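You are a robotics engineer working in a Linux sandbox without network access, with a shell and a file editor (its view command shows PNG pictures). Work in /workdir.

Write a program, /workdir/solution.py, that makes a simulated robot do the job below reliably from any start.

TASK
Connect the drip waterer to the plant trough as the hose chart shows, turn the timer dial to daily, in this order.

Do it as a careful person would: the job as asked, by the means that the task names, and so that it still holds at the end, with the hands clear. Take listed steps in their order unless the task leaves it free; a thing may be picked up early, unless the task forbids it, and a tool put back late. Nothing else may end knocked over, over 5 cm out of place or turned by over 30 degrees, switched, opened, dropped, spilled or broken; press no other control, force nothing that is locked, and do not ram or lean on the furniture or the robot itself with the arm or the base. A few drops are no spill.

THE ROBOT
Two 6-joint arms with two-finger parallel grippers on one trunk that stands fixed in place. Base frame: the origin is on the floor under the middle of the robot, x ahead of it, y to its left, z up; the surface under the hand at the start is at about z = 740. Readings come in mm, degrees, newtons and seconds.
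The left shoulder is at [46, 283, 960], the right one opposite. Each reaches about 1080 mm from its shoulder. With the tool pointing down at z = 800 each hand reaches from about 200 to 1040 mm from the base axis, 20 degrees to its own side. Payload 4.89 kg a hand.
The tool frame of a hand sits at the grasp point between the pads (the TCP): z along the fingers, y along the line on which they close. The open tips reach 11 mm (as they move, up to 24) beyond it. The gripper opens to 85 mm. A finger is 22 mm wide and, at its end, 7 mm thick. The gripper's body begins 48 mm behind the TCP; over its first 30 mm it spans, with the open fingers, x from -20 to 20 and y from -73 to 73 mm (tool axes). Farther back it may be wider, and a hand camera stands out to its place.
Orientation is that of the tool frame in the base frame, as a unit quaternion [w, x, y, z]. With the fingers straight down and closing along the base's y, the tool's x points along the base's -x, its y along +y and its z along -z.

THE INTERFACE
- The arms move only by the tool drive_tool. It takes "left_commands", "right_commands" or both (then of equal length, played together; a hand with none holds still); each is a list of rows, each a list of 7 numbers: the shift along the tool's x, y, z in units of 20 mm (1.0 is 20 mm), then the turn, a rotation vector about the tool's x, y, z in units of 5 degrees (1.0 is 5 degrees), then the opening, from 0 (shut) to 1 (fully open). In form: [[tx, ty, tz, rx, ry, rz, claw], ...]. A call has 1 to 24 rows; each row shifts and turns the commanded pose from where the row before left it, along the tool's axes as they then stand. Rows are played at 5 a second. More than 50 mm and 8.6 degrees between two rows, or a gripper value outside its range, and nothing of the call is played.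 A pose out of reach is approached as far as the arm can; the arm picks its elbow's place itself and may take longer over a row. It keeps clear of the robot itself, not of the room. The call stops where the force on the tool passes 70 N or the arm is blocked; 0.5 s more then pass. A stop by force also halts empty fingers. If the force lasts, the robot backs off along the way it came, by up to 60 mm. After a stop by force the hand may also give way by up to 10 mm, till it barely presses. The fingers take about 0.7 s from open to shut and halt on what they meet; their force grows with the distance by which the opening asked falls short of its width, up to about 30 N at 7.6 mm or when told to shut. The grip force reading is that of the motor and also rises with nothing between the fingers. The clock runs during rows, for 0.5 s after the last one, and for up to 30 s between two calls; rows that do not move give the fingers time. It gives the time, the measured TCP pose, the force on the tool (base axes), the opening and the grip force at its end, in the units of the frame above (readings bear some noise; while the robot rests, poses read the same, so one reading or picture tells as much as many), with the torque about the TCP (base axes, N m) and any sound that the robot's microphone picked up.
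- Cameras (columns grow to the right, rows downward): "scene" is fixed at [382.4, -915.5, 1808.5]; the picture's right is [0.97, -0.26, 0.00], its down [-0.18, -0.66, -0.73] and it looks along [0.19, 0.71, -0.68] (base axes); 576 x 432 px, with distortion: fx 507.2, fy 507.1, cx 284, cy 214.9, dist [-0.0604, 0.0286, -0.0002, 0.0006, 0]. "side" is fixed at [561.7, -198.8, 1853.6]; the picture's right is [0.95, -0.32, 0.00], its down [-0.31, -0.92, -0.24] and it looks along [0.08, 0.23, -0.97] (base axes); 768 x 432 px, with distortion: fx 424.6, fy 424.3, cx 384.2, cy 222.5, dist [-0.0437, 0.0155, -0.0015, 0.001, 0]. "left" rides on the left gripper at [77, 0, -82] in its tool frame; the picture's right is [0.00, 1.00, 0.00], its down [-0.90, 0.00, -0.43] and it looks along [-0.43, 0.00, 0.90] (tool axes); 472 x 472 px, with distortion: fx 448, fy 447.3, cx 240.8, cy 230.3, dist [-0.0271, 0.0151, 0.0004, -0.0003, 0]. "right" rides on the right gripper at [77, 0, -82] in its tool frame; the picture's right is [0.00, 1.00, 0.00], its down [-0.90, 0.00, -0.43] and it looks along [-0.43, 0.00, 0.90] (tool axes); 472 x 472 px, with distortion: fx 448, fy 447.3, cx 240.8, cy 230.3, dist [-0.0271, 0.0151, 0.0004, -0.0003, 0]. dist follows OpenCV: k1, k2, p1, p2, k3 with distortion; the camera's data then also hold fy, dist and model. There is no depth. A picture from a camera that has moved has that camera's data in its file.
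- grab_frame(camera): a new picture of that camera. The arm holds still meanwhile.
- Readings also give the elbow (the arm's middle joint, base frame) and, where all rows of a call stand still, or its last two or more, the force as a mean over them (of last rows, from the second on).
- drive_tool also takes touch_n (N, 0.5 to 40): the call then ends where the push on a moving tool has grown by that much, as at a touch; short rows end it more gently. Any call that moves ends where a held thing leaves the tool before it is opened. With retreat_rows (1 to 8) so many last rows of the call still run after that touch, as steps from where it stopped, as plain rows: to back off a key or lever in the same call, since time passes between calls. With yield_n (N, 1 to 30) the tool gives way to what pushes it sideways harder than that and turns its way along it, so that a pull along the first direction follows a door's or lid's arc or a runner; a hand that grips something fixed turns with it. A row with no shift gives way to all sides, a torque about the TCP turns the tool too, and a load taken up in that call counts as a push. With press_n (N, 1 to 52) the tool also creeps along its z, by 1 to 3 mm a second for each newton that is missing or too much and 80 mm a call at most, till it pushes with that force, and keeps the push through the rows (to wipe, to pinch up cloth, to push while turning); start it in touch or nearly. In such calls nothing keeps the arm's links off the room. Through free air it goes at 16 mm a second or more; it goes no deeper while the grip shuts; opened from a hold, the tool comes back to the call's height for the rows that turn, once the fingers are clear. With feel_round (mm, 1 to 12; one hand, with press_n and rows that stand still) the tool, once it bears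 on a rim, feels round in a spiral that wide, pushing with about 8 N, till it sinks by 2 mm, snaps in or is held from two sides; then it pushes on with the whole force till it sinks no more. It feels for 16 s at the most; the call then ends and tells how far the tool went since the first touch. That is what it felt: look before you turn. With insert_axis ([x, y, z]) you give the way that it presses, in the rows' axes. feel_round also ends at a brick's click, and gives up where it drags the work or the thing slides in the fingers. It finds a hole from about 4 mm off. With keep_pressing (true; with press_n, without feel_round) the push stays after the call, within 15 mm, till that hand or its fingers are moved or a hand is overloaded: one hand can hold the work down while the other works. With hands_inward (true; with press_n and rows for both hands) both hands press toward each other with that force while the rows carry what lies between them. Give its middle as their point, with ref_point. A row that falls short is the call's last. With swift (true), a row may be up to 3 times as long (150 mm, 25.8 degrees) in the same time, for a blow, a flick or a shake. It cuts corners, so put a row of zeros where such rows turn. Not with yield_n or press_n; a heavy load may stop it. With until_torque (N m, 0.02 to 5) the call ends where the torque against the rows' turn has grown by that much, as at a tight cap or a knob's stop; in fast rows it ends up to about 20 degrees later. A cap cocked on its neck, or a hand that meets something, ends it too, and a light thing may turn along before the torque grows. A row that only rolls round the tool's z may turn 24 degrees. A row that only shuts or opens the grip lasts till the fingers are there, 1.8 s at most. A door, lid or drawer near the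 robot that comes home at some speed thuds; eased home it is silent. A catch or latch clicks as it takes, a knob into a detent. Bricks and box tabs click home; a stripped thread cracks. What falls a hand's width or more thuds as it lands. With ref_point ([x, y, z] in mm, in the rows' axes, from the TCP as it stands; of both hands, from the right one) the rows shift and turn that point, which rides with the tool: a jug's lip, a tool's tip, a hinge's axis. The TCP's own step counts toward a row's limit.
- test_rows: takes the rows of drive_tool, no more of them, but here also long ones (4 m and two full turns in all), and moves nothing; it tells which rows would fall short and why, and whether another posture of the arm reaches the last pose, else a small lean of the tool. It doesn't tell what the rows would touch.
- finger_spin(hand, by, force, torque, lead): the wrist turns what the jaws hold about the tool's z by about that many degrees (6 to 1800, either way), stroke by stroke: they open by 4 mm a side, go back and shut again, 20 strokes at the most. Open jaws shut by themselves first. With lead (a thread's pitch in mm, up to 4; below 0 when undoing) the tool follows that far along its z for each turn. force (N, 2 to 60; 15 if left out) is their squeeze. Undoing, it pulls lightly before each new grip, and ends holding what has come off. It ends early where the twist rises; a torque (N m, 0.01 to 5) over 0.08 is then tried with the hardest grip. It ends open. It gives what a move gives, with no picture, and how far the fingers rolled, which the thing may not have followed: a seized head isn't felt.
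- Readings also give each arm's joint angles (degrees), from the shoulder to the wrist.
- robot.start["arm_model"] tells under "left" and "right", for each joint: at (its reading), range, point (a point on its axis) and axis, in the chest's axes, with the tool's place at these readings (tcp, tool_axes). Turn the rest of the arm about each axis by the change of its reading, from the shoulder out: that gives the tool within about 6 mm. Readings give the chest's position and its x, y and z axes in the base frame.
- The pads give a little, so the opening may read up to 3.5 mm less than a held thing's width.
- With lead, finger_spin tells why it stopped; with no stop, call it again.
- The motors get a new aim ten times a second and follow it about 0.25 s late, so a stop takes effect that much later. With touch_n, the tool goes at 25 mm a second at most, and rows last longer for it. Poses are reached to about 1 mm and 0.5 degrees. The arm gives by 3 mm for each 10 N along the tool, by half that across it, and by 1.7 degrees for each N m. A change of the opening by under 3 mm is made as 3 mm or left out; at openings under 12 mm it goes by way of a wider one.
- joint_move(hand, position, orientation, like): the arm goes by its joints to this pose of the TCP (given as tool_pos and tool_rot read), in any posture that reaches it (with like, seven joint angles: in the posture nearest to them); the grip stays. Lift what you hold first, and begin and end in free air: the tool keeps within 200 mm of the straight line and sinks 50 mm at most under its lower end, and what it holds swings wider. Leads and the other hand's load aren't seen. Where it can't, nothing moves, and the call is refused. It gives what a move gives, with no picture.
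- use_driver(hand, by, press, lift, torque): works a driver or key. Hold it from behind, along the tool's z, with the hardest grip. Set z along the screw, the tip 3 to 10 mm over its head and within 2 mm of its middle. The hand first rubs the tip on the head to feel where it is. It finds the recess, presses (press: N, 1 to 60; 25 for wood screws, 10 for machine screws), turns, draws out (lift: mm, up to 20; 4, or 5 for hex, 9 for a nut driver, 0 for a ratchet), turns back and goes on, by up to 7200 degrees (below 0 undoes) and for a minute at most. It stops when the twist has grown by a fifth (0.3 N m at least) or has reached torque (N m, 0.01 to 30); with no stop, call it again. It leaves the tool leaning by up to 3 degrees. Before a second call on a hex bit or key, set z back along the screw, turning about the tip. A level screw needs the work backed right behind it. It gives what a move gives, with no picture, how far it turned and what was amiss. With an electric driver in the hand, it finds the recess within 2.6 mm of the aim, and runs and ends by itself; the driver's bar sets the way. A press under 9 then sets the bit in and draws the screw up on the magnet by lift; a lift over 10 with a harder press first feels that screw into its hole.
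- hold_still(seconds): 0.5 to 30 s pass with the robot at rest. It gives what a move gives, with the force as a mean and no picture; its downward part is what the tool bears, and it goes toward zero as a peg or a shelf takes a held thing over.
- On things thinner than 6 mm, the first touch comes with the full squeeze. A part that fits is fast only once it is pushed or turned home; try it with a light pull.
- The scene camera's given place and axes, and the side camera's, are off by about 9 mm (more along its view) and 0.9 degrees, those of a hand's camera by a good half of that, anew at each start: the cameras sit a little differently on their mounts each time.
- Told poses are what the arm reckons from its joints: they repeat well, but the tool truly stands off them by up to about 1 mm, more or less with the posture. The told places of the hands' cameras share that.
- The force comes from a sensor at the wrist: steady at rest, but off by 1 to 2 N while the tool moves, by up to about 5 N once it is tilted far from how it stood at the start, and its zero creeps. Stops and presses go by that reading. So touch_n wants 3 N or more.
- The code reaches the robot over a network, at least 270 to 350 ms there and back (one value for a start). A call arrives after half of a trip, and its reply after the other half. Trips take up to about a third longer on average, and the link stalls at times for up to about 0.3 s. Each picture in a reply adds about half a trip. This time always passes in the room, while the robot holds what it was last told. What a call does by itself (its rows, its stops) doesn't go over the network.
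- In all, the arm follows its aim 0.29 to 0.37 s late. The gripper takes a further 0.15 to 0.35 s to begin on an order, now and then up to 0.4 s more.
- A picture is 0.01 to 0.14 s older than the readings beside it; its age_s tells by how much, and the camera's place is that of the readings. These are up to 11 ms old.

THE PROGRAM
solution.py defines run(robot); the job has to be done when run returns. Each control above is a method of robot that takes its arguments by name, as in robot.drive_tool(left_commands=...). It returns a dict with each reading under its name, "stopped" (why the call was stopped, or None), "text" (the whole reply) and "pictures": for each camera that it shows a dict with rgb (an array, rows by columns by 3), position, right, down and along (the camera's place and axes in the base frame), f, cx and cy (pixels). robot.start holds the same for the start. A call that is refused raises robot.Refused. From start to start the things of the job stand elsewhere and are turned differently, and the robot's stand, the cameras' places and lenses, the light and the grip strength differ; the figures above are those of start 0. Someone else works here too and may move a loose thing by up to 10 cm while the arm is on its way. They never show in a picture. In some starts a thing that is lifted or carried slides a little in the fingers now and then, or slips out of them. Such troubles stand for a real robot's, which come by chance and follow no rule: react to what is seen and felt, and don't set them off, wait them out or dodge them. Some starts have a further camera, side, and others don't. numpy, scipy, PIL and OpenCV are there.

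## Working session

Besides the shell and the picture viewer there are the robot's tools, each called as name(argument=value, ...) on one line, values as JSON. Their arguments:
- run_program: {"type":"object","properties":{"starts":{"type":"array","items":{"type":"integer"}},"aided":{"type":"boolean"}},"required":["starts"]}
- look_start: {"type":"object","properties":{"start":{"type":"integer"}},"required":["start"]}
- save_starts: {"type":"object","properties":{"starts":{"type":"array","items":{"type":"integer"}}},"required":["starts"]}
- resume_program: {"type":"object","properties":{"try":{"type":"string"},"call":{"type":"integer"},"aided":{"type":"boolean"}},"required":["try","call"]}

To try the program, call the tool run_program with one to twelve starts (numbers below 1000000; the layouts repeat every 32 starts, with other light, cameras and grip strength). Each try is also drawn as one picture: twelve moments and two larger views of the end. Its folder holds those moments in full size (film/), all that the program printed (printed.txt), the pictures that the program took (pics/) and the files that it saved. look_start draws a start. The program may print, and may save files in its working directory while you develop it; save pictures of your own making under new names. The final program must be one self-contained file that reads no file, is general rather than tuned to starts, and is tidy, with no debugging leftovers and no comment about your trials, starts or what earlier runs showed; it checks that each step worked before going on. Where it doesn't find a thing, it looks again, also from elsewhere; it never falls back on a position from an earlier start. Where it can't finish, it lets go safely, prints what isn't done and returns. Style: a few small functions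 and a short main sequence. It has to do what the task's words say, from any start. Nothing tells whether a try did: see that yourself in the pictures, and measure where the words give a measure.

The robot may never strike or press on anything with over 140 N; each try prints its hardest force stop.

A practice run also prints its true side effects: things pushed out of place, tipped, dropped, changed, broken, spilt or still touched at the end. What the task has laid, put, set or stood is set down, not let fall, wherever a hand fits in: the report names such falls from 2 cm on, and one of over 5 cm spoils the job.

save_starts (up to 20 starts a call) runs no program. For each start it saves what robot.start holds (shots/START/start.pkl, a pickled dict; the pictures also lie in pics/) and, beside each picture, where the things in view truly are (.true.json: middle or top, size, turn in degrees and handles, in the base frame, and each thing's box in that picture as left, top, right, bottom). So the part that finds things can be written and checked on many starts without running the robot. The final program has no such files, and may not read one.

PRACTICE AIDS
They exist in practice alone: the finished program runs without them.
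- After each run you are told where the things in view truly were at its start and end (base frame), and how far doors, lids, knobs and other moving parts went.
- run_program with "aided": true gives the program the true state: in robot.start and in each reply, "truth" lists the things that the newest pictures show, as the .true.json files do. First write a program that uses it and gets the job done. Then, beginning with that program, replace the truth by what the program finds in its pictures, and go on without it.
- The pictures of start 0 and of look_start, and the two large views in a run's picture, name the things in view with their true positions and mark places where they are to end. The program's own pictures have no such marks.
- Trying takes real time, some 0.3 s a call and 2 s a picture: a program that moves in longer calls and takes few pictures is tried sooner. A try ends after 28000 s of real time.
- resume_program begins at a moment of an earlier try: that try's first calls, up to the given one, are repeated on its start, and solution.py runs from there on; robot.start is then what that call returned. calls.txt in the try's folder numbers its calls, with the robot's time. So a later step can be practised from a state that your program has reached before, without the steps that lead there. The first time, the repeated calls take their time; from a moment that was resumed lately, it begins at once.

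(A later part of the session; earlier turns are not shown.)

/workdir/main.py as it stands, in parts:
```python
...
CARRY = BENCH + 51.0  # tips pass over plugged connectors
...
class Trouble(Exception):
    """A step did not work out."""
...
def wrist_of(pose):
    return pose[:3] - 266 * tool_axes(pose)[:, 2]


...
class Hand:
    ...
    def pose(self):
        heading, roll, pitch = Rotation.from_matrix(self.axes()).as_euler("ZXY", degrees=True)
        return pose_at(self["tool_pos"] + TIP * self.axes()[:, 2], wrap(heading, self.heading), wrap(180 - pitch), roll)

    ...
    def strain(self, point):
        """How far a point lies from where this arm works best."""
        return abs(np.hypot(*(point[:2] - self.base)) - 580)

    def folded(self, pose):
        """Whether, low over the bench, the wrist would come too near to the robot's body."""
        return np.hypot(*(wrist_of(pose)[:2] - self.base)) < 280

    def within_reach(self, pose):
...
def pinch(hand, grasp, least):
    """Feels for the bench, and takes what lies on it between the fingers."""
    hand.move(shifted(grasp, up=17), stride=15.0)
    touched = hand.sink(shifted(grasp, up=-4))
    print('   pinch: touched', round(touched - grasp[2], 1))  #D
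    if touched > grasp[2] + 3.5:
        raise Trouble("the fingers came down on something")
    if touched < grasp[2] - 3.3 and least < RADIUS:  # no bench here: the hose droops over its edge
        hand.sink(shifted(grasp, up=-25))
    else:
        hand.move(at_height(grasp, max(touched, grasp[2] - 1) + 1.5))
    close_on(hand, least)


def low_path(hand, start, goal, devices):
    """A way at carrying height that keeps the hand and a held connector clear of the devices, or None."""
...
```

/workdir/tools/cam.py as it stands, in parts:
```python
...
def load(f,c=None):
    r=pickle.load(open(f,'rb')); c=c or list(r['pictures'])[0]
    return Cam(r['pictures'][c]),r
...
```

```bash
cd /workdir && sed -n 860,1300p main.py
```

```text
        carry(hand, hand.origin, devices)


def let_go(hands, devices):
    """Frees both hands safely, as far as that can be done."""
    for hand in hands:
        for step in (lambda: put_back(hand, devices), lambda: set_down(hand, devices)):
            try:
                step()
            except (Trouble, hand.robot.Refused) as trouble:
                print(f"While letting go: {trouble}.")


# ---------------------------------------------------------------- plugging

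def before_port(device, colour, out, tilt, roll):
    return pose_at(device.port(colour, out), device.place[2], tilt, roll)


def approaches(device, colour, devices):
    """Poses from which to aim at a port, the plainest first. They lean away where the other device stands close."""
    poses, lacks = [], []
    for roll, tilt, (out, up) in itertools.product((0, 20, 30, 42), (15, 25, 9), ((90, 13), (58, 0))):
        poses.append(shifted(before_port(device, colour, out, tilt, -roll * device.outward), up=up))
        home = shifted(poses[-1], out - 17, up=-up - 3.5)
        beside = clearance(np.linspace(poses[-1], home, 6), [other_than(device, devices)])
        lacks.append(max(12 - beside, 3 * (3 - clearance(home, [device])), 0))
    return [pose for pose, lack in zip(poses, lacks) if lack < min(lacks) + 1][:8]


def plan_plug(hands, hoses, colour, device, devices):
    """The hand, grasp and approach with which this hose's loose end can be plugged in as it lies, or None."""
    end = hoses[colour].end
    if end is None:
        return None
    goals = np.roll(approaches(device, colour, devices), -device.misses[colour], axis=0)
    for hand, goal in itertools.product(hands_for(hands, (end + device.place) / 2), goals):
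        grasp = connector_grasp(end, goal[4], device.place[2])
        room, gap = finger_room(grasp, other_hoses(hoses, colour)), clearance(grasp, devices)
        if hand is hands_for(hands, (end + device.place) / 2)[0] and np.all(goal == approaches(device, colour, devices)[0]): print('   plan', colour, hand.side, grasp.round(), 'room', round(room, 1), 'gap', round(gap, 1))  #D
        path = room > 1 and gap > 8 and hand.strain(grasp) < 450 and low_path(hand, grasp, goal, devices)
        if path:
            clear_for(hand, hands, grasp)
            home = before_port(device, colour, -5.0, *goal[4:])
            if hand.reaches(*hand.way_to(shifted(grasp, 10, up=-5)), *path, home, shifted(home, -40, up=150)):
                print('   PLUG', colour, hand.side, 'goal', device.local(goal[:3]).round(), goal[4:])  #D
                return hand, grasp, goal
    return None


def pick_connector(hand, grasp, colour, devices):
    """Takes a connector after a close look at it; returns how it sits in the fingers."""
    view, mask, others = look_closely(hand, grasp, colour, devices)
    ends = [connector_grasp(end, grasp[4], grasp[3]) for end in find_connectors(view, mask)]
    ends = [end for end in ends if np.hypot(*(end - grasp)[:2]) < 20 and abs(end[3] - grasp[3]) < 25]
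    if not ends or finger_room(ends[0], others) < -1 or clearance(ends[0], devices) < 4:
        raise Trouble(f"the {colour} connector does not lie free where it was seen")
    print('   close look', (ends[0] - grasp).round(1), 'room', round(finger_room(ends[0], others), 1))  #D
    pinch(hand, ends[0], 2 * RADIUS)
    pose = hand.pose()
    return np.array([2.0 + (ends[0] - pose)[:3] @ axes_of(pose[3])[:, 0], 0, BENCH + RADIUS - pose[2], 0])


def draw_out(hands, colour, device, devices):
    """Takes a connector that hangs in its port without having clicked; returns the hand and the seat in it."""
    grasp = shifted(before_port(device, colour, 22.0, *approaches(device, colour, devices)[0][4:]), up=-3.5)
    hand = hands_for(hands, grasp)[0]
    clear_for(hand, hands, grasp)
    hand.opening = NARROW
    hand.go(shifted(grasp, up=25))
    hand.sink(grasp)
    close_on(hand, 2 * RADIUS)
    hand.origin = before_port(device, colour, 130.0, grasp[4], 0.0)
    hand.move(shifted(grasp, -30), stride=4.0)
    return hand, np.array([5.0, 0, 3.5, 0])


def sight_port(hand, colour, device, reach):
    """A picture of the port between the fingers, from a little aside if one of them hides it.

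    The device's place is corrected by it."""
    pose = hand.pose()
    for left in np.copysign(6.0, hand.mount[0]) * np.array([0, 1, -1]):
        if left:
            hand.move(shifted(pose, left=left), stride=4.0, touch_n=7)
        view = hand.look()
        pixel = find_hole(view, device, colour, reach)
        if pixel is not None:
            device.place[:2] += (view.cast(pixel, BENCH + PORT_HEIGHT)[0] - device.port(colour))[:2]
            return view
    raise Trouble(f"the {device.ports[colour]} port is not where it was seen")


def aim(hand, seat, colour, device, reach, pitch=0.0):
    """Looks at the port and the held connector; returns its seat in the pose that puts its nose to the hole."""
    view = sight_port(hand, colour, device, reach)
    pose = hand.pose()
    seat = held_connector(view, pose, colour, seat)
    tilt = pose[4] - seat[3] + pitch
    if not 6 < tilt < 38 or seat[0] < -2.5:
        raise Trouble(f"the {colour} connector has slid too far in the fingers")
    offset = Rotation.from_euler("y", seat[3] - pitch, degrees=True).apply(seat[:3])
    nose = offset + NOSE_TIP * np.array([np.cos(np.radians(pitch)), 0, np.sin(np.radians(pitch))])
    return np.r_[offset[0], 0, offset[2], pitch], shifted(before_port(device, colour, 0, tilt, pose[5]), *-nose)


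def advance(hand, mouth, force, *path):
    """Follows the path slowly till the hand bears this force; returns how far the nose has got into the hole."""
    hand.drive(hand.rows(steps_along([hand.pose(), *path], 1.2, 1.0)), touch_n=force)
    return (hand.pose() - mouth)[:3] @ axes_of(mouth[3])[:, 0]


def release(hand):
    """Takes the push off a plugged connector, and lets go of it."""
    push = -hand["wrist_force"] @ axes_of(hand.heading)[:, 0]
    hand.drive(hand.rows(np.array([shifted(hand.pose(), -0.35 * max(push - 4, 0))])))
    print('   release', round(push, 1), hand['wrist_force'])  #D
    hand.grip(NARROW)
    hand.move(shifted(hand.pose(), -15, up=45), stride=15.0)


def push_home(hand, seat, colour, device):
    """Feels the nose into the hole and pushes till it clicks; where it misses or jams, draws back and aims anew."""
    seat, mouth = aim(hand, seat, colour, device, 9.0)
    for pitch, force in ((0, 19), (0, 21), (2, 22), (-2, 22), (0, 24)):
        hand.move(shifted(mouth, -16), stride=12.0, swing=4.0)
        seat, mouth = aim(hand, seat, colour, device, 6.0, pitch)
        got = advance(hand, mouth, 7, shifted(mouth, -8), shifted(mouth, 1))
        print('   FEEL', round(got, 1), hand['wrist_force'])  #D
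        if got < -2.5:  # it sits farther out along the camera's line of sight than it seemed
            seat -= got * np.array([1, 0, -0.45, 0])
        else:
            got = advance(hand, mouth, force, shifted(hand.pose(), 17))
        print('   PUSH', colour, device.name, pitch, force, 'tilt', mouth[4:].round(1), hand.reading.get('heard'), ((hand.pose() - mouth)[:3] @ axes_of(mouth[3])).round(1), hand['wrist_force'])  #D
        if got > 8 and "heard" in hand.reading and hand.holds():
            device.clicked.add(colour)
            return release(hand)
        hand.drive(hand.rows(steps_along([hand.pose(), shifted(mouth, -16)], 4.0, 4.0)))
    raise Trouble(f"the {colour} connector did not click into the {device.name}")


def plug(hand, grasp, goal, colour, device, devices):
    seat = pick_connector(hand, grasp, colour, devices)
    carry(hand, goal, devices)
    hand.move(goal, stride=5.0, touch_n=9)
    push_home(hand, seat, colour, device)


# ---------------------------------------------------------------- freeing an end that can't be grasped

@dataclass
class Way:
    """A way to take a hose."""
    grasp: np.ndarray
    along: float  # from the hose's end
    skew: float  # of the fingers against the hose
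    opening: float
    high: bool = False  # by the upper half of its connector, above a hose that lies beside it
    bundled: bool = False  # together with a hose that lies beside it

    def is_free(self, grasp, others, devices, margin):
        room = finger_room(grasp, others, 9.0 if self.high else self.opening + FINGERS, self.opening * self.bundled)
        return room > margin - 2 and clearance(grasp, devices) > margin + 3

    def cost(self, heading, failed):
        """Low near the hose's end, square to it, and far from the grasps that have failed."""
        again = sum(100 * np.exp(-np.linalg.norm(self.grasp - grasp) / 40)
                    + 60 * np.exp(-np.hypot(*(self.grasp - grasp)[:2]) / 30) for grasp in failed)
        return (self.along + 50 * self.high + 220 * self.bundled + 1.2 * abs(self.skew) + 0.3 * self.grasp[4]
                + 3 * abs(self.grasp[5]) + 0.05 * abs(self.grasp[3] - heading) + again)


def hose_at(points, near):
    """The middle of the hose nearest to a point, as (x, y, heading)."""
    tree = cKDTree(points)
    middle = points[tree.query(np.r_[near[:2], points[0, 2]])[1]]
    for _ in range(2):
        piece = points[tree.query_ball_point(middle, 12.0)]
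        middle = piece.mean(0)
    return np.r_[middle[:2], bearing(np.linalg.svd(piece - middle, full_matrices=False)[2][0])]


def ways_at_connector(end, heading, alone):
    """More ways to take a connector: leaning aside, and by its upper half if it lies alone, without another."""
    grasps = [grasp_pose(end + [0, 0, turn], 0, heading) for turn in (0, 180)]
    leaning = [Way(grasp + [0, 0, 6, 0, 0, roll], 0, 0, 22.0) for grasp in grasps for roll in (20, -20)]
    return leaning + [Way(grasp, 0, 0, 22.0, high=True) for grasp in grasps if alone]


def ways_along(points, end, heading):
    """The ways to take a hose at or near its end."""
    distance, ways = np.hypot(*(points - end)[:, :2].T), []
    for along in [0, *range(40, 400, 12)]:
        ring = points[np.abs(distance - along) < 3]
        if len(ring) < 5:
            continue
        place = hose_at(points, ring[np.argmin(np.abs(ring - np.median(ring, axis=0)).sum(1))]) if along else end
        width = 2 * (HOSE_RADIUS if along else RADIUS)
        for skew, turn, tilt in itertools.product((0, 25, -25, 45, -45), (0, 180), (0, 25)):
            opening = 22 * abs(np.tan(np.radians(skew))) + width / np.cos(np.radians(skew)) + 10
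            ways.append(Way(grasp_pose(place + [0, 0, turn + skew], tilt, heading), along, skew, opening))
        ways += [Way(grasp_pose(place + [0, 0, turn], 0, heading), along, 0, 42.0, bundled=True)
                 for turn in (0, 180) if along]
    return [way for way in ways if way.opening < 45]


def best_shift(hands, way, end, others, device, devices):
    """Where to lay the grasped hose so that its end comes to lie free, within reach and turned to the port."""
    heading, best = bench_heading(devices), (-np.inf, None)
    follows, tangent, deepest = np.exp(-way.along / 220), axes_of(end[2])[:, 0], EDGE - 70 - 30 * way.bundled
    for ahead, aside, turn in itertools.product(range(-160, 177, 16), range(-100, 1, 20), (-30, -15, 0, 15, 30)):
        shift = axes_of(heading) @ [ahead, aside * device.outward, 0]
        laid = displaced(np.r_[way.grasp[:5], 0], shift, turn - way.skew)
        rigid = shift + (axes_of(turn) - np.eye(3)) @ (end - way.grasp[:3])
        moved = end + np.r_[(follows * rigid + (1 - follows) * (shift @ tangent) * tangent)[:2], follows * turn]
        after = connector_grasp(moved, 15.0, heading)
        farthest = np.array([laid[:3], end + rigid + 40 * axes_of(turn) @ tangent])
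        score = (3 * min(finger_room(after, others), 20) + min(finger_room(laid, others), 5)
                 - max(min(hand.strain(after) for hand in hands) - 240, 0)
                 - 2 * max(depth(farthest, devices).max() - deepest, 0) - max(beside(after, devices) - 125, 0)
                 - 0.5 * max(abs(after[3] - heading) - 80, 0) - 0.1 * abs(ahead) - 0.2 * abs(aside) - 0.3 * abs(turn))
        if score + 80 > best[0] and np.hypot(ahead, aside) > 25 and clearance(laid, devices) > 10:
            best = max(best, (score + 2 * min(clearance(after, devices), 40), laid), key=lambda item: item[0])
    return best[1]


def pick_hose(hand, way, colour, devices):
    view, mask, others = look_closely(hand, way.grasp, colour, devices, way.opening)
    points = hose_points(view, mask)
    if len(points) < 100:
        raise Trouble(f"the {colour} hose is not where it was seen")
    place = hose_at(points, way.grasp)
    seen = np.r_[place[:2], way.grasp[2:]]
    print('   close hose', (seen - way.grasp).round(1), wrap(place[2] + way.skew - seen[3], 0, 180).round(), finger_room(seen, others, way.opening + FINGERS).round(1), clearance(seen, devices).round(1))  #D
    if (np.hypot(*(seen - way.grasp)[:2]) > 15 or abs(wrap(place[2] + way.skew - seen[3], 0, 180)) > 25
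            or not way.is_free(seen, others, devices, 0)):
        raise Trouble(f"the {colour} hose does not lie free where it was seen")
    if not way.high:
        return pinch(hand, seen, 2 * HOSE_RADIUS)
    hand.move(shifted(seen, up=22), stride=15.0)
    got = hand.sink(shifted(seen, up=7))
    print('   high: got to', round(got - BENCH, 1))  #D
    return close_on(hand, 2 * RADIUS)


def hangs(hose, device, devices):
    """Whether the hose's loose end was not found and the hose goes on over the bench's edge."""
    beyond = depth(hose.points, devices) > EDGE - 25
    outward = hose.points @ axes_of(bench_heading(devices))[:, 1] * device.outward
    return hose.end is None and beyond.sum() > 60 and outward[beyond].max() > outward.max() - 100


def loose_part(hose, colour, device, devices):
    """The points by which a hose may be taken, and their end."""
    points, other = hose.points, other_than(device, devices)
    if colour in other.clicked:
        points = points[np.hypot(*(points - other.port(colour))[:, :2].T) > 160]
    if hose.end is None:
        points = points[depth(points, devices) < EDGE - 15 * (device.misses[colour] % 5)]
    if len(points) < 100:
        raise Trouble(f"the {colour} hose was not found")
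    if hose.end is not None:
        return points, hose.end
    onward = bench_heading(devices) + (135 if hangs(hose, device, devices) else 90) * device.outward
    end = hose_at(points, points[np.argmax(points @ axes_of(onward)[:, 0])])
    return points, np.r_[end[:2], wrap(end[2], onward, 180.0)]


def swing_in(way, end, device, devices):
    """The path that lifts a hanging hose, as far as a plugged end allows, and turns it along the devices."""
    heading, out = bench_heading(devices), max(depth(way.grasp, devices), 150)
    turn = wrap(heading + 70 * device.outward - wrap(way.grasp[3] - way.skew, end[2], 180.0))
    laid = displaced(way.grasp, (out - 120) * axes_of(heading)[:, 0], turn)
    top = at_height(laid, BENCH + PORT_HEIGHT + np.sqrt(out ** 2 - 120 ** 2))
    return [at_height(way.grasp, CARRY), np.r_[top[:3], way.grasp[3:]], top, at_height(laid, CARRY)]


def shift_hose(hand, way, path, colour, devices):
    """Takes a hose along the path and sets it down. If it snags, it is to be put only part of the way back."""
    pick_hose(hand, way, colour, devices)
    try:
        hand.move(*path, stride=12.0, swing=5.0, touch_n=7)
    except Trouble:
        hand.origin = (hand.origin + 2 * hand.pose()) / 3
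        raise
    set_down(hand, devices)


def free_end(hands, hoses, colour, device, devices):
    """Takes a hose at or near its end and lays that end where it can be grasped for plugging."""
    points, end = loose_part(hoses[colour], colour, device, devices)
    others, heading, failed = other_hoses(hoses, colour), bench_heading(devices), device.failed[colour]
    ways = ways_along(points, end, heading)
    if hoses[colour].end is not None:
        near = sum(hose.end is not None and np.hypot(*(hose.end - end)[:2]) < 36 for hose in hoses.values())
        ways += ways_at_connector(end, heading, near == 1)
    ways = sorted((way for way in ways if abs(way.grasp[3] - heading) < 140), key=lambda way: way.cost(heading, failed))
    for way in itertools.islice((way for way in ways if way.is_free(way.grasp, others, devices, 3)), 50):
        swing = hangs(hoses[colour], device, devices) and swing_in(way, end, device, devices)
        laid = swing[-1] if swing else best_shift(hands, way, end, others, device, devices)
        if laid is None or clearance(laid, devices) < 10:
            continue
        for hand in hands_for(hands, way.grasp):
            path = hand.strain(way.grasp) < 420 and (swing or low_path(hand, way.grasp, laid, devices))
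            if path:
                clear_for(hand, hands, way.grasp)
                if hand.reaches(*hand.way_to(shifted(way.grasp, up=-5)), *path, laid, shifted(laid, up=150)):
                    print('   SHIFT', colour, hand.side, way.grasp.round(), way.along, way.skew, 'high' * way.high, 'bundled' * way.bundled, laid.round(), 'end', end.round(), 'swing' * bool(swing))  #D
                    failed.append(way.grasp)
                    shift_hose(hand, way, path, colour, devices)
                    return failed.clear()
    raise Trouble(f"the {colour} hose can't be taken anywhere")


# ---------------------------------------------------------------- the job

def urgency(hose, colour, device, devices):
    """Low for the hose that should go in first; under 55, the others have to wait for it.

    Plugged hoses bulge toward the bench's edge and push others that way, so what lies far out goes first.
    Else a hose's first end goes early if it lies close before the ports, where plugged hoses would cover it."""
    if hangs(hose, device, devices):
        return -600.0
    if abs(approaches(device, colour, devices)[0][5]) > 25:  # the leaning hand needs the next port empty
        return -500.0
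    if hose.end is None:
        return 300.0
    if depth(hose.end, devices) > EDGE - 35:
        return -depth(hose.end, devices)
    if colour in other_than(device, devices).clicked:
        outer = np.abs(device.local(hose.points)[:, 1] * device.outward - 60) < 60
        return -depth(hose.points[outer] if outer.any() else hose.end, devices).mean()
    local = device.local(np.r_[hose.end[:2], BENCH])[:2]
    half = max(PORTS[name] for name in device.ports.values()) + 40
    return max(box_distance(local, [(-150, 0), (-half, half)]), 0) - local[0] / 3


def next_step(hands, hoses, device, devices):
    """The hose to work on next, and the plan for plugging it in if there is one."""
    ranks = {colour: urgency(hoses[colour], colour, device, devices) for colour in set(CHART) - device.clicked}
    overdue = {colour: max(device.tries[colour] - 5, device.misses[colour] - 3, 0) for colour in ranks}
    waiting = sorted(ranks, key=lambda colour: ranks[colour] + 60 * overdue[colour])
    print('   order', {c: round(ranks[c]) for c in waiting})  #D
    for colour in waiting:
        plan = device.misses[colour] % 4 < 2 and plan_plug(hands, hoses, colour, device, devices)
        if plan:
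            return colour, plan
        if ranks[colour] < 55 and not overdue[colour]:
            break
    return waiting[0], None


def connect_next(hands, hoses, device, devices):
    """Plugs in one loose end, or else lays one where it can be grasped."""
    for colour in set(CHART) - device.clicked:
        if hoses[colour].in_port:
            return push_home(*draw_out(hands, colour, device, devices), colour, device)
    colour, plan = next_step(hands, hoses, device, devices)
    device.tries[colour] += 1
    device.misses[colour] += 1
    if plan:
        plug(*plan, colour, device, devices)
    else:
        free_end(hands, hoses, colour, device, devices)
    device.misses[colour] = 0


def connect(hands, device, devices):
    """Looks at a device's ports and, unless all three hoses are in, takes the next step; true if they are."""
    print('SURVEY', device.name, device.clicked, max(h.reading['clock'] for h in hands))  #D
    hoses = survey(hands, device, devices)
    if len(device.clicked) == len(CHART):
        return True
    connect_next(hands, hoses, device, devices)
    return False


def set_dial(hands, waterer, devices, wanted=90.0):
    """Looks at the dial and, unless its mark points to DAILY, turns it there by its bar; true if it does."""
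    view = look_down(hands, waterer.world(DIAL + [-45, -20, 0]), waterer.place[2], -15.0, 400.0)
    relocate(hands, view, waterer, devices)
    top, setting = dial_setting(view, waterer)
    if abs(setting - wanted) < 6:
        return True
    for hand, turn in itertools.product(hands_for(hands, top), (90, -90)):
        grasp = pose_at(top - 11 * UP, waterer.place[2] + turn - setting)
        turned = displaced(grasp, np.zeros(2), setting - wanted)
        clear_for(hand, hands, top)
        if hand.reaches(*hand.way_to(grasp), turned, shifted(turned, up=50)):
            hand.opening = NARROW + 5
            hand.go(grasp)
            close_on(hand, 10.0)
            hand.move(turned, swing=5.0)
            print('   turned', hand['wrist_force'], hand['ft_torque'])  #D
            hand.grip(NARROW + 5)
            set_down(hand, devices)
            return False
    raise Trouble("the dial is out of reach")


def repeat(times, step, hands, device, devices):
    """Repeats a step till it finds its work done, letting go after any trouble; returns how often it had to act."""
    for count in range(times):
        try:
            if step(hands, device, devices):
                return count
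        except (*MISHAPS, hands[0].robot.Refused) as trouble:
            print(f"Trying again: {trouble}.")
            let_go(hands, devices)
    raise Trouble(f"the work on the {device.name} did not come off")


def run(robot):
    np.set_printoptions(precision=2, suppress=True, linewidth=200)  #D
    hands = [Hand(robot, "left"), Hand(robot, "right")]
    devices = waterer, trough = make_devices()
    undone = "the hoses are not connected and the timer is not set"
    try:
        find_devices(robot, hands, devices)
        for hand in hands:
            prepare(hand, hands, devices)
        for turn, device in enumerate(devices * 3):
            if repeat(30, connect, hands, device, devices) == 0 and turn > 0:
                break
        undone = "the timer is not at daily"
        repeat(6, set_dial, hands, waterer, devices)
        print("Done: the three hoses are connected and the timer is at daily.")
    except (*MISHAPS, robot.Refused) as trouble:
        print(f"Not done: {undone}, as {trouble}.")
    let_go(hands, devices)
```

```bash
cd /workdir && ls runs/038_start2060 | head; cat tools/log.sh tools/mkresume.py; grep -n "pinch\|SHIFT\|PLUG\|Trying\|close look\|SURVEY" runs/038_start2060/log.txt | head -120
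```

```text
calls.txt
film
film.png
log.txt
pics
printed.txt
solution.py
#!/bin/bash
f=$(ls $1/log.txt $1/*/log.txt $1/printed.txt 2>/dev/null | grep log.txt | head -1); f=${f:-$1/printed.txt}
grep -v -e 'stopped in row .*changed by as much' -e '^   hole' -e '^   held' -e in_port -e '^   connector' "$f" | sed -e "s/; the commanded pose is now the measured one//" | cut -c1-${2:-190}
"""usage: mkresume.py RUN [body-file]: solution.py that goes on from a moment of RUN with its calibration"""
import sys,re,pickle,numpy as np
run=sys.argv[1]; txt=open(f'/workdir/runs/{run}/log.txt').read()
cal={m[0]:[float(x) for x in m[1].split()] for m in re.findall(r'CALIB (\w+) \[([^\]]*)\]',txt)}
body=open(sys.argv[2]).read() if len(sys.argv)>2 else '''
    for device in (waterer, trough, waterer):
        repeat(24, connect, hands, device, devices)
    repeat(6, set_dial, hands, waterer, devices)
'''
am=pickle.load(open('/workdir/shots/0/start.pkl','rb'))
src=open('/workdir/main.py').read()+f'''

def run(robot):
    np.set_printoptions(precision=2, suppress=True, linewidth=200)
    hands = []
    reading = robot.hold_still(seconds=0.5)
    for side, cal in {cal!r}.items():
        hand = Hand.__new__(Hand); hand.robot, hand.side, hand.reading = robot, side, reading
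        hand.base = np.array([60.0, 420.0 if side == 'left' else -420.0]); hand.mount = np.array(cal[:6])
        hand.heading = 0.0; hand.heading = hand.pose()[3]; hand.opening = float(min(hand['grip_width'], 85)); hand.origin = hand.pose(); hand.idle = False
        if hand['grip_force'] > 8: hand.opening = 0.0
        hands.append(hand)
    devices = waterer, trough = make_devices()
    waterer.place, trough.place = np.array({cal['left'][6:]}), np.array({cal['right'][6:]}); trough.outward = -1.0
'''+body
open('/workdir/solution.py','w').write(src)
27:SURVEY waterer set() 62.4
37:   SHIFT blue left [ 429. -104.  745.  -86.   25.    0.] 0 0   [ 285. -108.  745. -101.   25.    0.] end [ 429. -104.   94.] 
39:   pinch: touched -1.1
41:SURVEY waterer set() 113.8
51:   PLUG red left goal [-90.   0.  51.] [15.  0.]
53:   close look [ 0.6 -0.5  0.  -0.2  0.   0. ] room 25.4
54:   pinch: touched -0.9
63:SURVEY waterer {'red'} 163.2
73:   PLUG yellow right goal [-90.  62.  51.] [15.  0.]
75:   close look [ 2.4 -0.8  0.  -0.8  0.   0. ] room 100.0
76:   pinch: touched -0.0
86:SURVEY waterer {'red', 'yellow'} 224.6
95:   PLUG blue left goal [-90. -62.  51.] [15.  0.]
97:   close look [ 0.9  0.7  0.  -0.8  0.   0. ] room 100.0
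98:   pinch: touched -0.8
107:SURVEY waterer {'red', 'blue', 'yellow'} 294.2
112:SURVEY trough set() 299.4
122:   PLUG red right goal [-90.  95.  51.] [15. -0.]
124:   close look [-0.8  0.7  0.   0.8  0.   0. ] room 100.0
125:   pinch: touched -0.0
134:SURVEY trough {'red'} 362.2
153:   SHIFT blue right [ 375. -446.  740.  -79.    0.    0.] 244 0  bundled [ 373. -386.  740. -109.    0.    0.] end [ 476. -668.  -77.] 
155:Trying again: the blue hose does not lie free where it was seen.
156:SURVEY trough {'red'} 395.7
165:   SHIFT blue right [ 408. -510.  740.  135.    0.    0.] 172 0  bundled [ 328. -512.  740.  120.    0.    0.] end [ 476. -668.  -78.] 
167:   pinch: touched -2.0
169:SURVEY trough {'red'} 443.5
178:   SHIFT yellow right [ 390. -606.  740.  -53.    0.    0.] 0 0 high  [ 342. -608.  740.  -53.    0.    0.] end [ 390. -606.  -53.] 
182:SURVEY trough {'red'} 481.7
191:   PLUG yellow right goal [-90. -95.  51.] [15. -0.]
193:   close look [-1.3  0.5  0.   0.4  0.   0. ] room 17.6
195:   pinch: touched 17.4
196:Trying again: the fingers came down on something.
197:SURVEY trough {'red'} 504.6
205:   PLUG yellow right goal [-58. -95.  38.] [15. -0.]
207:   close look [-1.4  0.6  0.   0.4  0.   0. ] room 17.6
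209:   pinch: touched 19.5
210:Trying again: the fingers came down on something.
211:SURVEY trough {'red'} 528.3
219:   SHIFT yellow right [ 342. -613.  740.  -64.    0.    0.] 0 0   [ 403. -531.  740.  -64.    0.    0.] end [ 342. -613.  -64.] 
221:   pinch: touched 0.2
223:SURVEY trough {'red'} 570.6
232:   PLUG blue right goal [-90.   0.  51.] [15. -0.]
234:   close look [-0.8  0.5  0.   0.4  0.   0. ] room 100.0
235:   pinch: touched -0.2
244:SURVEY trough {'red', 'blue'} 619.0
304:   SHIFT yellow right [ 326. -447.  745.  111.   25.    0.] 112 0   [ 307. -368.  745.  111.   25.    0.] end [ 400. -532.  -45.] 
306:   pinch: touched 0.0
308:SURVEY trough {'red', 'blue'} 715.5
316:   PLUG yellow right goal [-90. -95.  51.] [ 9. -0.]
318:   close look [-0.8  0.3  0.   0.9  0.   0. ] room 7.4
321:   pinch: touched 19.5
322:Trying again: the fingers came down on something.
323:SURVEY trough {'red', 'blue'} 740.0
330:   PLUG yellow right goal [-90. -95.  51.] [ 9. -0.]
332:   close look [-0.5  0.2  0.   0.8  0.   0. ] room 7.4
335:   pinch: touched 20.9
336:Trying again: the fingers came down on something.
337:SURVEY trough {'red', 'blue'} 762.1
344:   SHIFT yellow right [ 367. -462.  740.  -42.    0.    0.] 0 0   [ 396. -361.  740.  -42.    0.    0.] end [ 367. -462.  -42.] 
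346:   pinch: touched -0.2
348:SURVEY trough {'red', 'blue'} 802.6
357:   PLUG yellow right goal [-90. -95.  51.] [15. -0.]
359:   close look [-0.5 -0.3  0.   2.6  0.   0. ] room 51.3
361:   pinch: touched 8.6
362:Trying again: the fingers came down on something.
363:SURVEY trough {'red', 'blue'} 825.6
371:   PLUG yellow right goal [-58. -95.  38.] [15. -0.]
373:   close look [-0.5 -0.6  0.   2.7  0.   0. ] room 51.1
375:   pinch: touched 10.6
376:Trying again: the fingers came down on something.
377:SURVEY trough {'red', 'blue'} 848.5
385:   SHIFT yellow right [ 397. -363.  740.  -24.    0.    0.] 0 0   [ 365. -344.  740.  -24.    0.    0.] end [ 397. -363.  -24.] 
387:   pinch: touched 0.0
389:SURVEY trough {'red', 'blue'} 885.9
406:   SHIFT yellow right [ 358. -346.  740.    5.    0.    0.] 0 0   [ 342. -326.  740.    5.    0.    0.] end [ 358. -346.    5.] 
408:   pinch: touched 9.6
409:Trying again: the fingers came down on something.
410:SURVEY trough {'red', 'blue'} 918.1
427:   SHIFT yellow left [ 354. -371.  740.  -30.    0.    0.] 0 0   [ 401. -369.  740.  -30.    0.    0.] end [ 354. -371.  -30.] 
429:   pinch: touched -1.0
431:SURVEY trough {'red', 'blue'} 968.8
440:   PLUG yellow right goal [-90. -95.  51.] [15. -0.]
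442:   close look [-1.5 -0.5  0.   1.2  0.   0. ] room 41.6
443:   pinch: touched -0.0
452:SURVEY trough {'red', 'blue', 'yellow'} 1033.3
457:SURVEY waterer {'red', 'blue', 'yellow'} 1036.4
```

```bash
cd /workdir && sed -n '191,210p;316,336p;357,376p;404,409p' runs/038_start2060/log.txt | cut -c1-220; awk 'NR>=1' runs/038_start2060/calls.txt | grep -n "" | sed -n '1,5p'; grep -E " (49[0-9]|50[0-4])\.[0-9]" runs/038_start2060/calls.txt | cut -c1-200
```

```text
   PLUG yellow right goal [-90. -95.  51.] [15. -0.]
   connector [ 340.7 -611.9  -63.9] 1.0 0.96
   close look [-1.3  0.5  0.   0.4  0.   0. ] room 17.6
       497.6 right [ 339.5 -608.6  760.2  -64.2   15.     0.1] [0.1 0.7 0.1] ["right hand out of reach, approached as far as the arm can: row 1 (row 1: the arm would meet the robot's body; short by 3.0 mm and 0.0 degrees
   pinch: touched 17.4
Trying again: the fingers came down on something.
SURVEY trough {'red'} 504.6
   locate trough [ 508.1 -511.8    1.9    2.1] moved [-0.1  0.1 -0.1] 1.0 459
   in_port yellow True 0.0
   in_port red True 0.89
   in_port blue True 0.0
   connector [ 341.9 -612.6  -64.1] 1.0 0.97
   connector [ 434.6 -659.1  -52. ] 1.0 0.96
   order {'yellow': -184, 'blue': -141}
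   PLUG yellow right goal [-58. -95.  38.] [15. -0.]
   connector [ 340.5 -612.   -63.7] 1.0 0.96
   close look [-1.4  0.6  0.   0.4  0.   0. ] room 17.6
       521.3 right [ 339.2 -608.8  762.3  -63.7   15.    -0.2] [ 0.1  0.3 -0.2] ["right hand out of reach, approached as far as the arm can: row 1 (row 1: the arm would meet the robot's body; short by 3.0 mm and 0.0 degr
   pinch: touched 19.5
Trying again: the fingers came down on something.
   PLUG yellow right goal [-90. -95.  51.] [ 9. -0.]
   connector [ 366.3 -461.8  -40.7] 1.0 0.97
   close look [-0.8  0.3  0.   0.9  0.   0. ] room 7.4
       731.9 right [ 363.7 -459.1  762.   -40.6    8.9   -0.1] [ 0.   0.5 -0.3] ["right hand out of reach, approached as far as the arm can: row 4 (row 4: the arm would meet the robot's body; short by 4.0 mm and 0.0 degr
       733.2 right [ 363.8 -459.1  761.2  -40.6    8.9   -0.1] [0.  0.5 0.1] ["right hand out of reach, approached as far as the arm can: row 2 (row 2: the arm would meet the robot's body; short by 3.0 mm and 0.0 degrees
   pinch: touched 19.5
Trying again: the fingers came down on something.
SURVEY trough {'red', 'blue'} 740.0
   locate trough [ 508.3 -512.2    2.     2. ] moved [ 0.2 -0.1 -0. ] 1.0 437
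   in_port yellow True 0.0
   in_port red True 0.89
   in_port blue True 0.86
   connector [ 367.  -462.   -41.8] 1.0 0.98
   order {'yellow': -140}
   PLUG yellow right goal [-90. -95.  51.] [ 9. -0.]
   connector [ 366.6 -461.8  -41. ] 1.0 0.97
   close look [-0.5  0.2  0.   0.8  0.   0. ] room 7.4
       754.1 right [ 364.2 -459.3  762.4  -41.     8.8   -0.3] [-0.2 -0.2 -0.1] ["right hand out of reach, approached as far as the arm can: row 4 (row 4: the arm would meet the robot's body; short by 4.0 mm and 0.0 degr
       755.3 right [ 364.2 -459.4  762.6  -41.     8.9   -0.3] [0.1 0.1 0. ] ["right hand out of reach, approached as far as the arm can: row 1 (row 1: the arm would meet the robot's body; short by 3.0 mm and 0.0 degrees
   pinch: touched 20.9
Trying again: the fingers came down on something.
   PLUG yellow right goal [-90. -95.  51.] [15. -0.]
   connector [ 396.  -362.9  -22. ] 1.0 0.96
   close look [-0.5 -0.3  0.   2.6  0.   0. ] room 51.3
       818.5 right [ 392.9 -361.6  751.4  -22.    15.2    0.1] [ 0.2  0.6 -0.1] ["right hand out of reach, approached as far as the arm can: row 4 (row 4: the arm would meet the robot's body; short by 3.0 mm and 0.0 degr
   pinch: touched 8.6
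Trying again: the fingers came down on something.
SURVEY trough {'red', 'blue'} 825.6
   locate trough [ 508.1 -511.7    2.     1.9] moved [-0.   0.1  0. ] 1.0 436
   in_port yellow True 0.0
   in_port red True 0.9
   in_port blue True 0.86
   connector [ 396.5 -362.5  -24.6] 1.0 0.96
   connector [ 334.7 -334.3  150.3] 1.0 0.0
   order {'yellow': -107}
   PLUG yellow right goal [-58. -95.  38.] [15. -0.]
   connector [ 396.  -363.   -21.9] 0.99 0.96
   close look [-0.5 -0.6  0.   2.7  0.   0. ] room 51.1
       841.3 right [ 393.1 -362.   753.4  -22.    15.1    0.5] [ 0.   0.5 -0.2] ["right hand out of reach, approached as far as the arm can: row 3 (row 3: the arm would meet the robot's body; short by 3.0 mm and 0.0 degr
   pinch: touched 10.6
Trying again: the fingers came down on something.
   test left [ 485. -676.  919.    2.   15.   20.] row 7: the arm would meet the other arm; short by 36.0 mm and 0.0 degr
   test left [ 346. -337.  890.    5.    0.    0.] row 8: the arm would meet the other arm; short by 189.0 mm and 0.0 deg
   SHIFT yellow right [ 358. -346.  740.    5.    0.    0.] 0 0   [ 342. -326.  740.    5.    0.    0.] end [ 358. -346.    5.] 
   close hose [ 0.6 -0.2  0.   0.   0.   0. ] -22.0 22.8 68.9
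   pinch: touched 9.6
Trying again: the fingers came down on something.
1:1 3.2 s drive_tool
2:2 3.5 s test_rows
3:3 6.5 s drive_tool
4:4 6.9 s grab_frame
5:5 12.9 s drive_tool
213 494.1 s drive_tool
214 494.4 s grab_frame
215 496.4 s drive_tool
216 497.6 s drive_tool
217 498.8 s drive_tool
218 499.9 s drive_tool
219 502.3 s drive_tool
220 504.6 s drive_tool
221 504.9 s test_rows
```

```bash
cd /workdir && cat > tools/fold.py <<'EOF'
import glob,re,numpy as np,sys
sys.path.insert(0,'/workdir')
rows=[]
for f in sorted(glob.glob('runs/0[23]*/log.txt')):
    L=open(f).read().split('\n')
    for i,l in enumerate(L):
        g=None
        m=re.match(r'\s+PLUG (\w+) (\w+) goal \[[^\]]*\] \[\s*([-\d.]+)',l)
        if m:
            for k in L[i+1:i+6]:
                c=re.match(r'\s+connector \[([^\]]*)\]',k)
                if c:
                    v=[float(x) for x in c.group(1).split()]; g=(m.group(2),v[0],v[1],v[2],float(m.group(3)),'P'); break
        m=re.match(r'\s+SHIFT (\w+) (\w+) \[([^\]]*)\]',l)
        if m:
            v=[float(x) for x in m.group(3).split()]; g=(m.group(2),v[0],v[1],v[3],v[4],'S')
        if g:
            t=None; body=False
            for k in L[i+1:i+12]:
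                if 'SURVEY' in k: break
                if "robot's body" in k and 'test' not in k[:10]: body=True
                c=re.match(r'\s+pinch: touched ([-\d.]+)',k)
                if c: t=float(c.group(1)); break
            if t is None: continue
            b=np.array([60,420 if g[0]=='left' else -420.])
            w=np.array(g[1:3])-266*np.sin(np.radians(g[4]))*np.array([np.cos(np.radians(g[3])),np.sin(np.radians(g[3]))])
            rows.append((np.hypot(*(w-b)),np.degrees(np.arctan2(*(w-b)[::-1])),t,body,g,f[5:-8]))
rows.sort(key=lambda r:r[0])
print(len(rows))
for r in rows:
    if r[0]<312 or r[3] or r[2]>3.5: print(round(r[0]),round(r[1]),r[2],r[3],r[4],r[5])
EOF
python3 tools/fold.py; python3 -c "
import pickle;s=pickle.load(open('/workdir/shots/0/start.pkl','rb'));print(s['arm_model']['right']['point'][0],s['chest position'])"
```

```text
776
272 21 -0.9 False ('right', 221.0, -257.0, 145.0, 25.0, 'S') 034_start1027
275 -48 -0.2 False ('right', 245.0, -623.0, 62.0, 0.0, 'S') 023_start61
275 -38 14.6 True ('right', 261.7, -628.8, -110.7, 9.0, 'P') 025_start960029
275 -3 19.5 True ('right', 366.3, -461.8, -40.7, 9.0, 'P') 038_start2060
275 16 0.8 False ('right', 317.3, -275.0, 96.0, 15.0, 'P') 034_start1037
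275 -38 13.2 True ('right', 261.8, -628.9, -110.9, 9.0, 'P') 025_start960029
275 -48 -0.1 False ('right', 244.0, -625.0, 69.0, 0.0, 'S') 025_start960029
276 -3 20.9 True ('right', 366.6, -461.8, -41.0, 9.0, 'P') 038_start2060
278 -17 0.2 False ('right', 326.0, -500.0, -65.0, 0.0, 'S') 034_start1027
278 15 -0.3 False ('right', 328.0, -346.0, -135.0, 0.0, 'S') 029_start1032
279 -31 13.8 True ('right', 275.3, -630.6, -109.0, 15.0, 'P') 023_start61
279 -32 11.3 True ('right', 275.4, -630.9, -108.9, 15.0, 'P') 023_start61
279 -48 -0.1 False ('right', 245.0, -629.0, 68.0, 0.0, 'S') 038_start2077
282 -28 19.5 True ('right', 340.5, -612.0, -63.7, 15.0, 'P') 038_start2060
282 -27 17.4 True ('right', 340.7, -611.9, -63.9, 15.0, 'P') 038_start2060
284 17 10.6 True ('right', 396.0, -363.0, -21.9, 15.0, 'P') 038_start2060
285 17 8.6 True ('right', 396.0, -362.9, -22.0, 15.0, 'P') 038_start2060
286 15 -0.0 False ('right', 400.0, -371.7, -21.9, 15.0, 'P') 038_start2060
286 -35 -0.2 False ('right', 330.5, -642.8, -58.5, 15.0, 'P') 029_start1032
287 13 -0.2 False ('right', 340.0, -355.0, 45.0, 0.0, 'S') 029_start1032
287 -38 0.1 False ('right', 276.4, -638.1, -103.4, 9.0, 'P') 038_start2077
291 -30 0.1 False ('right', 338.0, -627.4, -68.5, 15.0, 'P') 025_start512012
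291 -24 -0.1 False ('right', 344.1, -604.4, -75.0, 15.0, 'P') 025_start960029
294 -45 -0.3 False ('right', 268.0, -628.0, -64.0, 0.0, 'S') 029_start1032
297 -26 -0.3 False ('right', 341.1, -618.0, -77.9, 15.0, 'P') 023_start61
300 -62 -0.9 False ('right', 237.0, -580.0, 70.0, 25.0, 'S') 025_start960029
302 -29 -0.2 False ('right', 361.4, -623.2, -57.7, 15.0, 'P') 024_start35
302 -45 -1.3 False ('right', 275.0, -632.0, 46.0, 0.0, 'S') 023_start61
302 -29 -0.0 False ('right', 354.1, -628.2, -64.8, 15.0, 'P') 024_start44
304 19 0.1 False ('right', 348.0, -322.0, 38.0, 0.0, 'S') 029_start1032
305 -45 -1.0 False ('right', 276.0, -635.0, 51.0, 0.0, 'S') 025_start960029
306 -35 -0.2 False ('right', 298.5, -664.4, -99.5, 15.0, 'P') 034_start1028
306 -39 -0.1 False ('right', 319.0, -500.0, 80.0, 25.0, 'S') 034_start1027
307 -33 -0.3 False ('right', 321.6, -655.3, -86.6, 15.0, 'P') 038_start2052
307 14 9.6 False ('right', 358.0, -346.0, 5.0, 0.0, 'S') 038_start2060
310 -33 -0.0 False ('right', 326.1, -655.7, -85.7, 15.0, 'P') 022_start36
310 -8 -0.2 False ('right', 367.0, -462.0, -42.0, 0.0, 'S') 038_start2060
315 61 6.8 False ('right', 221.0, -257.0, -86.0, 25.0, 'S') 034_start1027
746 21 6.4 False ('right', 801.0, -207.8, -50.8, 15.0, 'P') 022_start65
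[60.0, -420.0, 0.0] [-0.0, -0.0, 959.8]
```

```bash
cd /workdir && python3 - <<'EOF'
s=open('main.py').read()
def rep(a,b):
    global s
    assert s.count(a)==1,(a,s.count(a))
    s=s.replace(a,b)
rep("""        return np.hypot(*(wrist_of(pose)[:2] - self.base)) < 280
""","""        return np.hypot(*(wrist_of(pose)[:2] - self.base)) < 280 + 0.2 * max(CARRY - pose[2], 0)
""")
rep("""        path = room > 1 and gap > 8 and hand.strain(grasp) < 450 and low_path(hand, grasp, goal, devices)
""","""        handy = hand.strain(grasp) < 450 and not hand.folded(grasp)
        path = room > 1 and gap > 8 and handy and low_path(hand, grasp, goal, devices)
""")
rep("""                 - max(min(hand.strain(after) for hand in hands) - 240, 0)
""","""                 - max(min(hand.strain(after) for hand in hands) - 240, 0) - 30 * any(h.folded(after) for h in hands)
""")
rep('raise Trouble("the fingers came down on something")','raise Trouble("the fingers did not get down to the bench")')
open('main.py','w').write(s)
EOF
cp main.py tools/main_v9.py; python3 tools/dev.py; cat tools/dev.py; grep -v '#D$' main.py | awk 'length>120' | wc -l
```

```text
"""solution.py with the debug lines going to log.txt"""
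src=open('/workdir/main.py').read()
src='\n'.join(l.replace('print(','dbg(') if l.endswith('#D') else l.replace('print(','both(') for l in src.split('\n'))
src+='''

def dbg(*a):
    with open('log.txt', 'a') as f: print(*a, file=f)


def both(*a):
    dbg(*a); print(*a)
'''
open('/workdir/solution.py','w').write(src)
0
```

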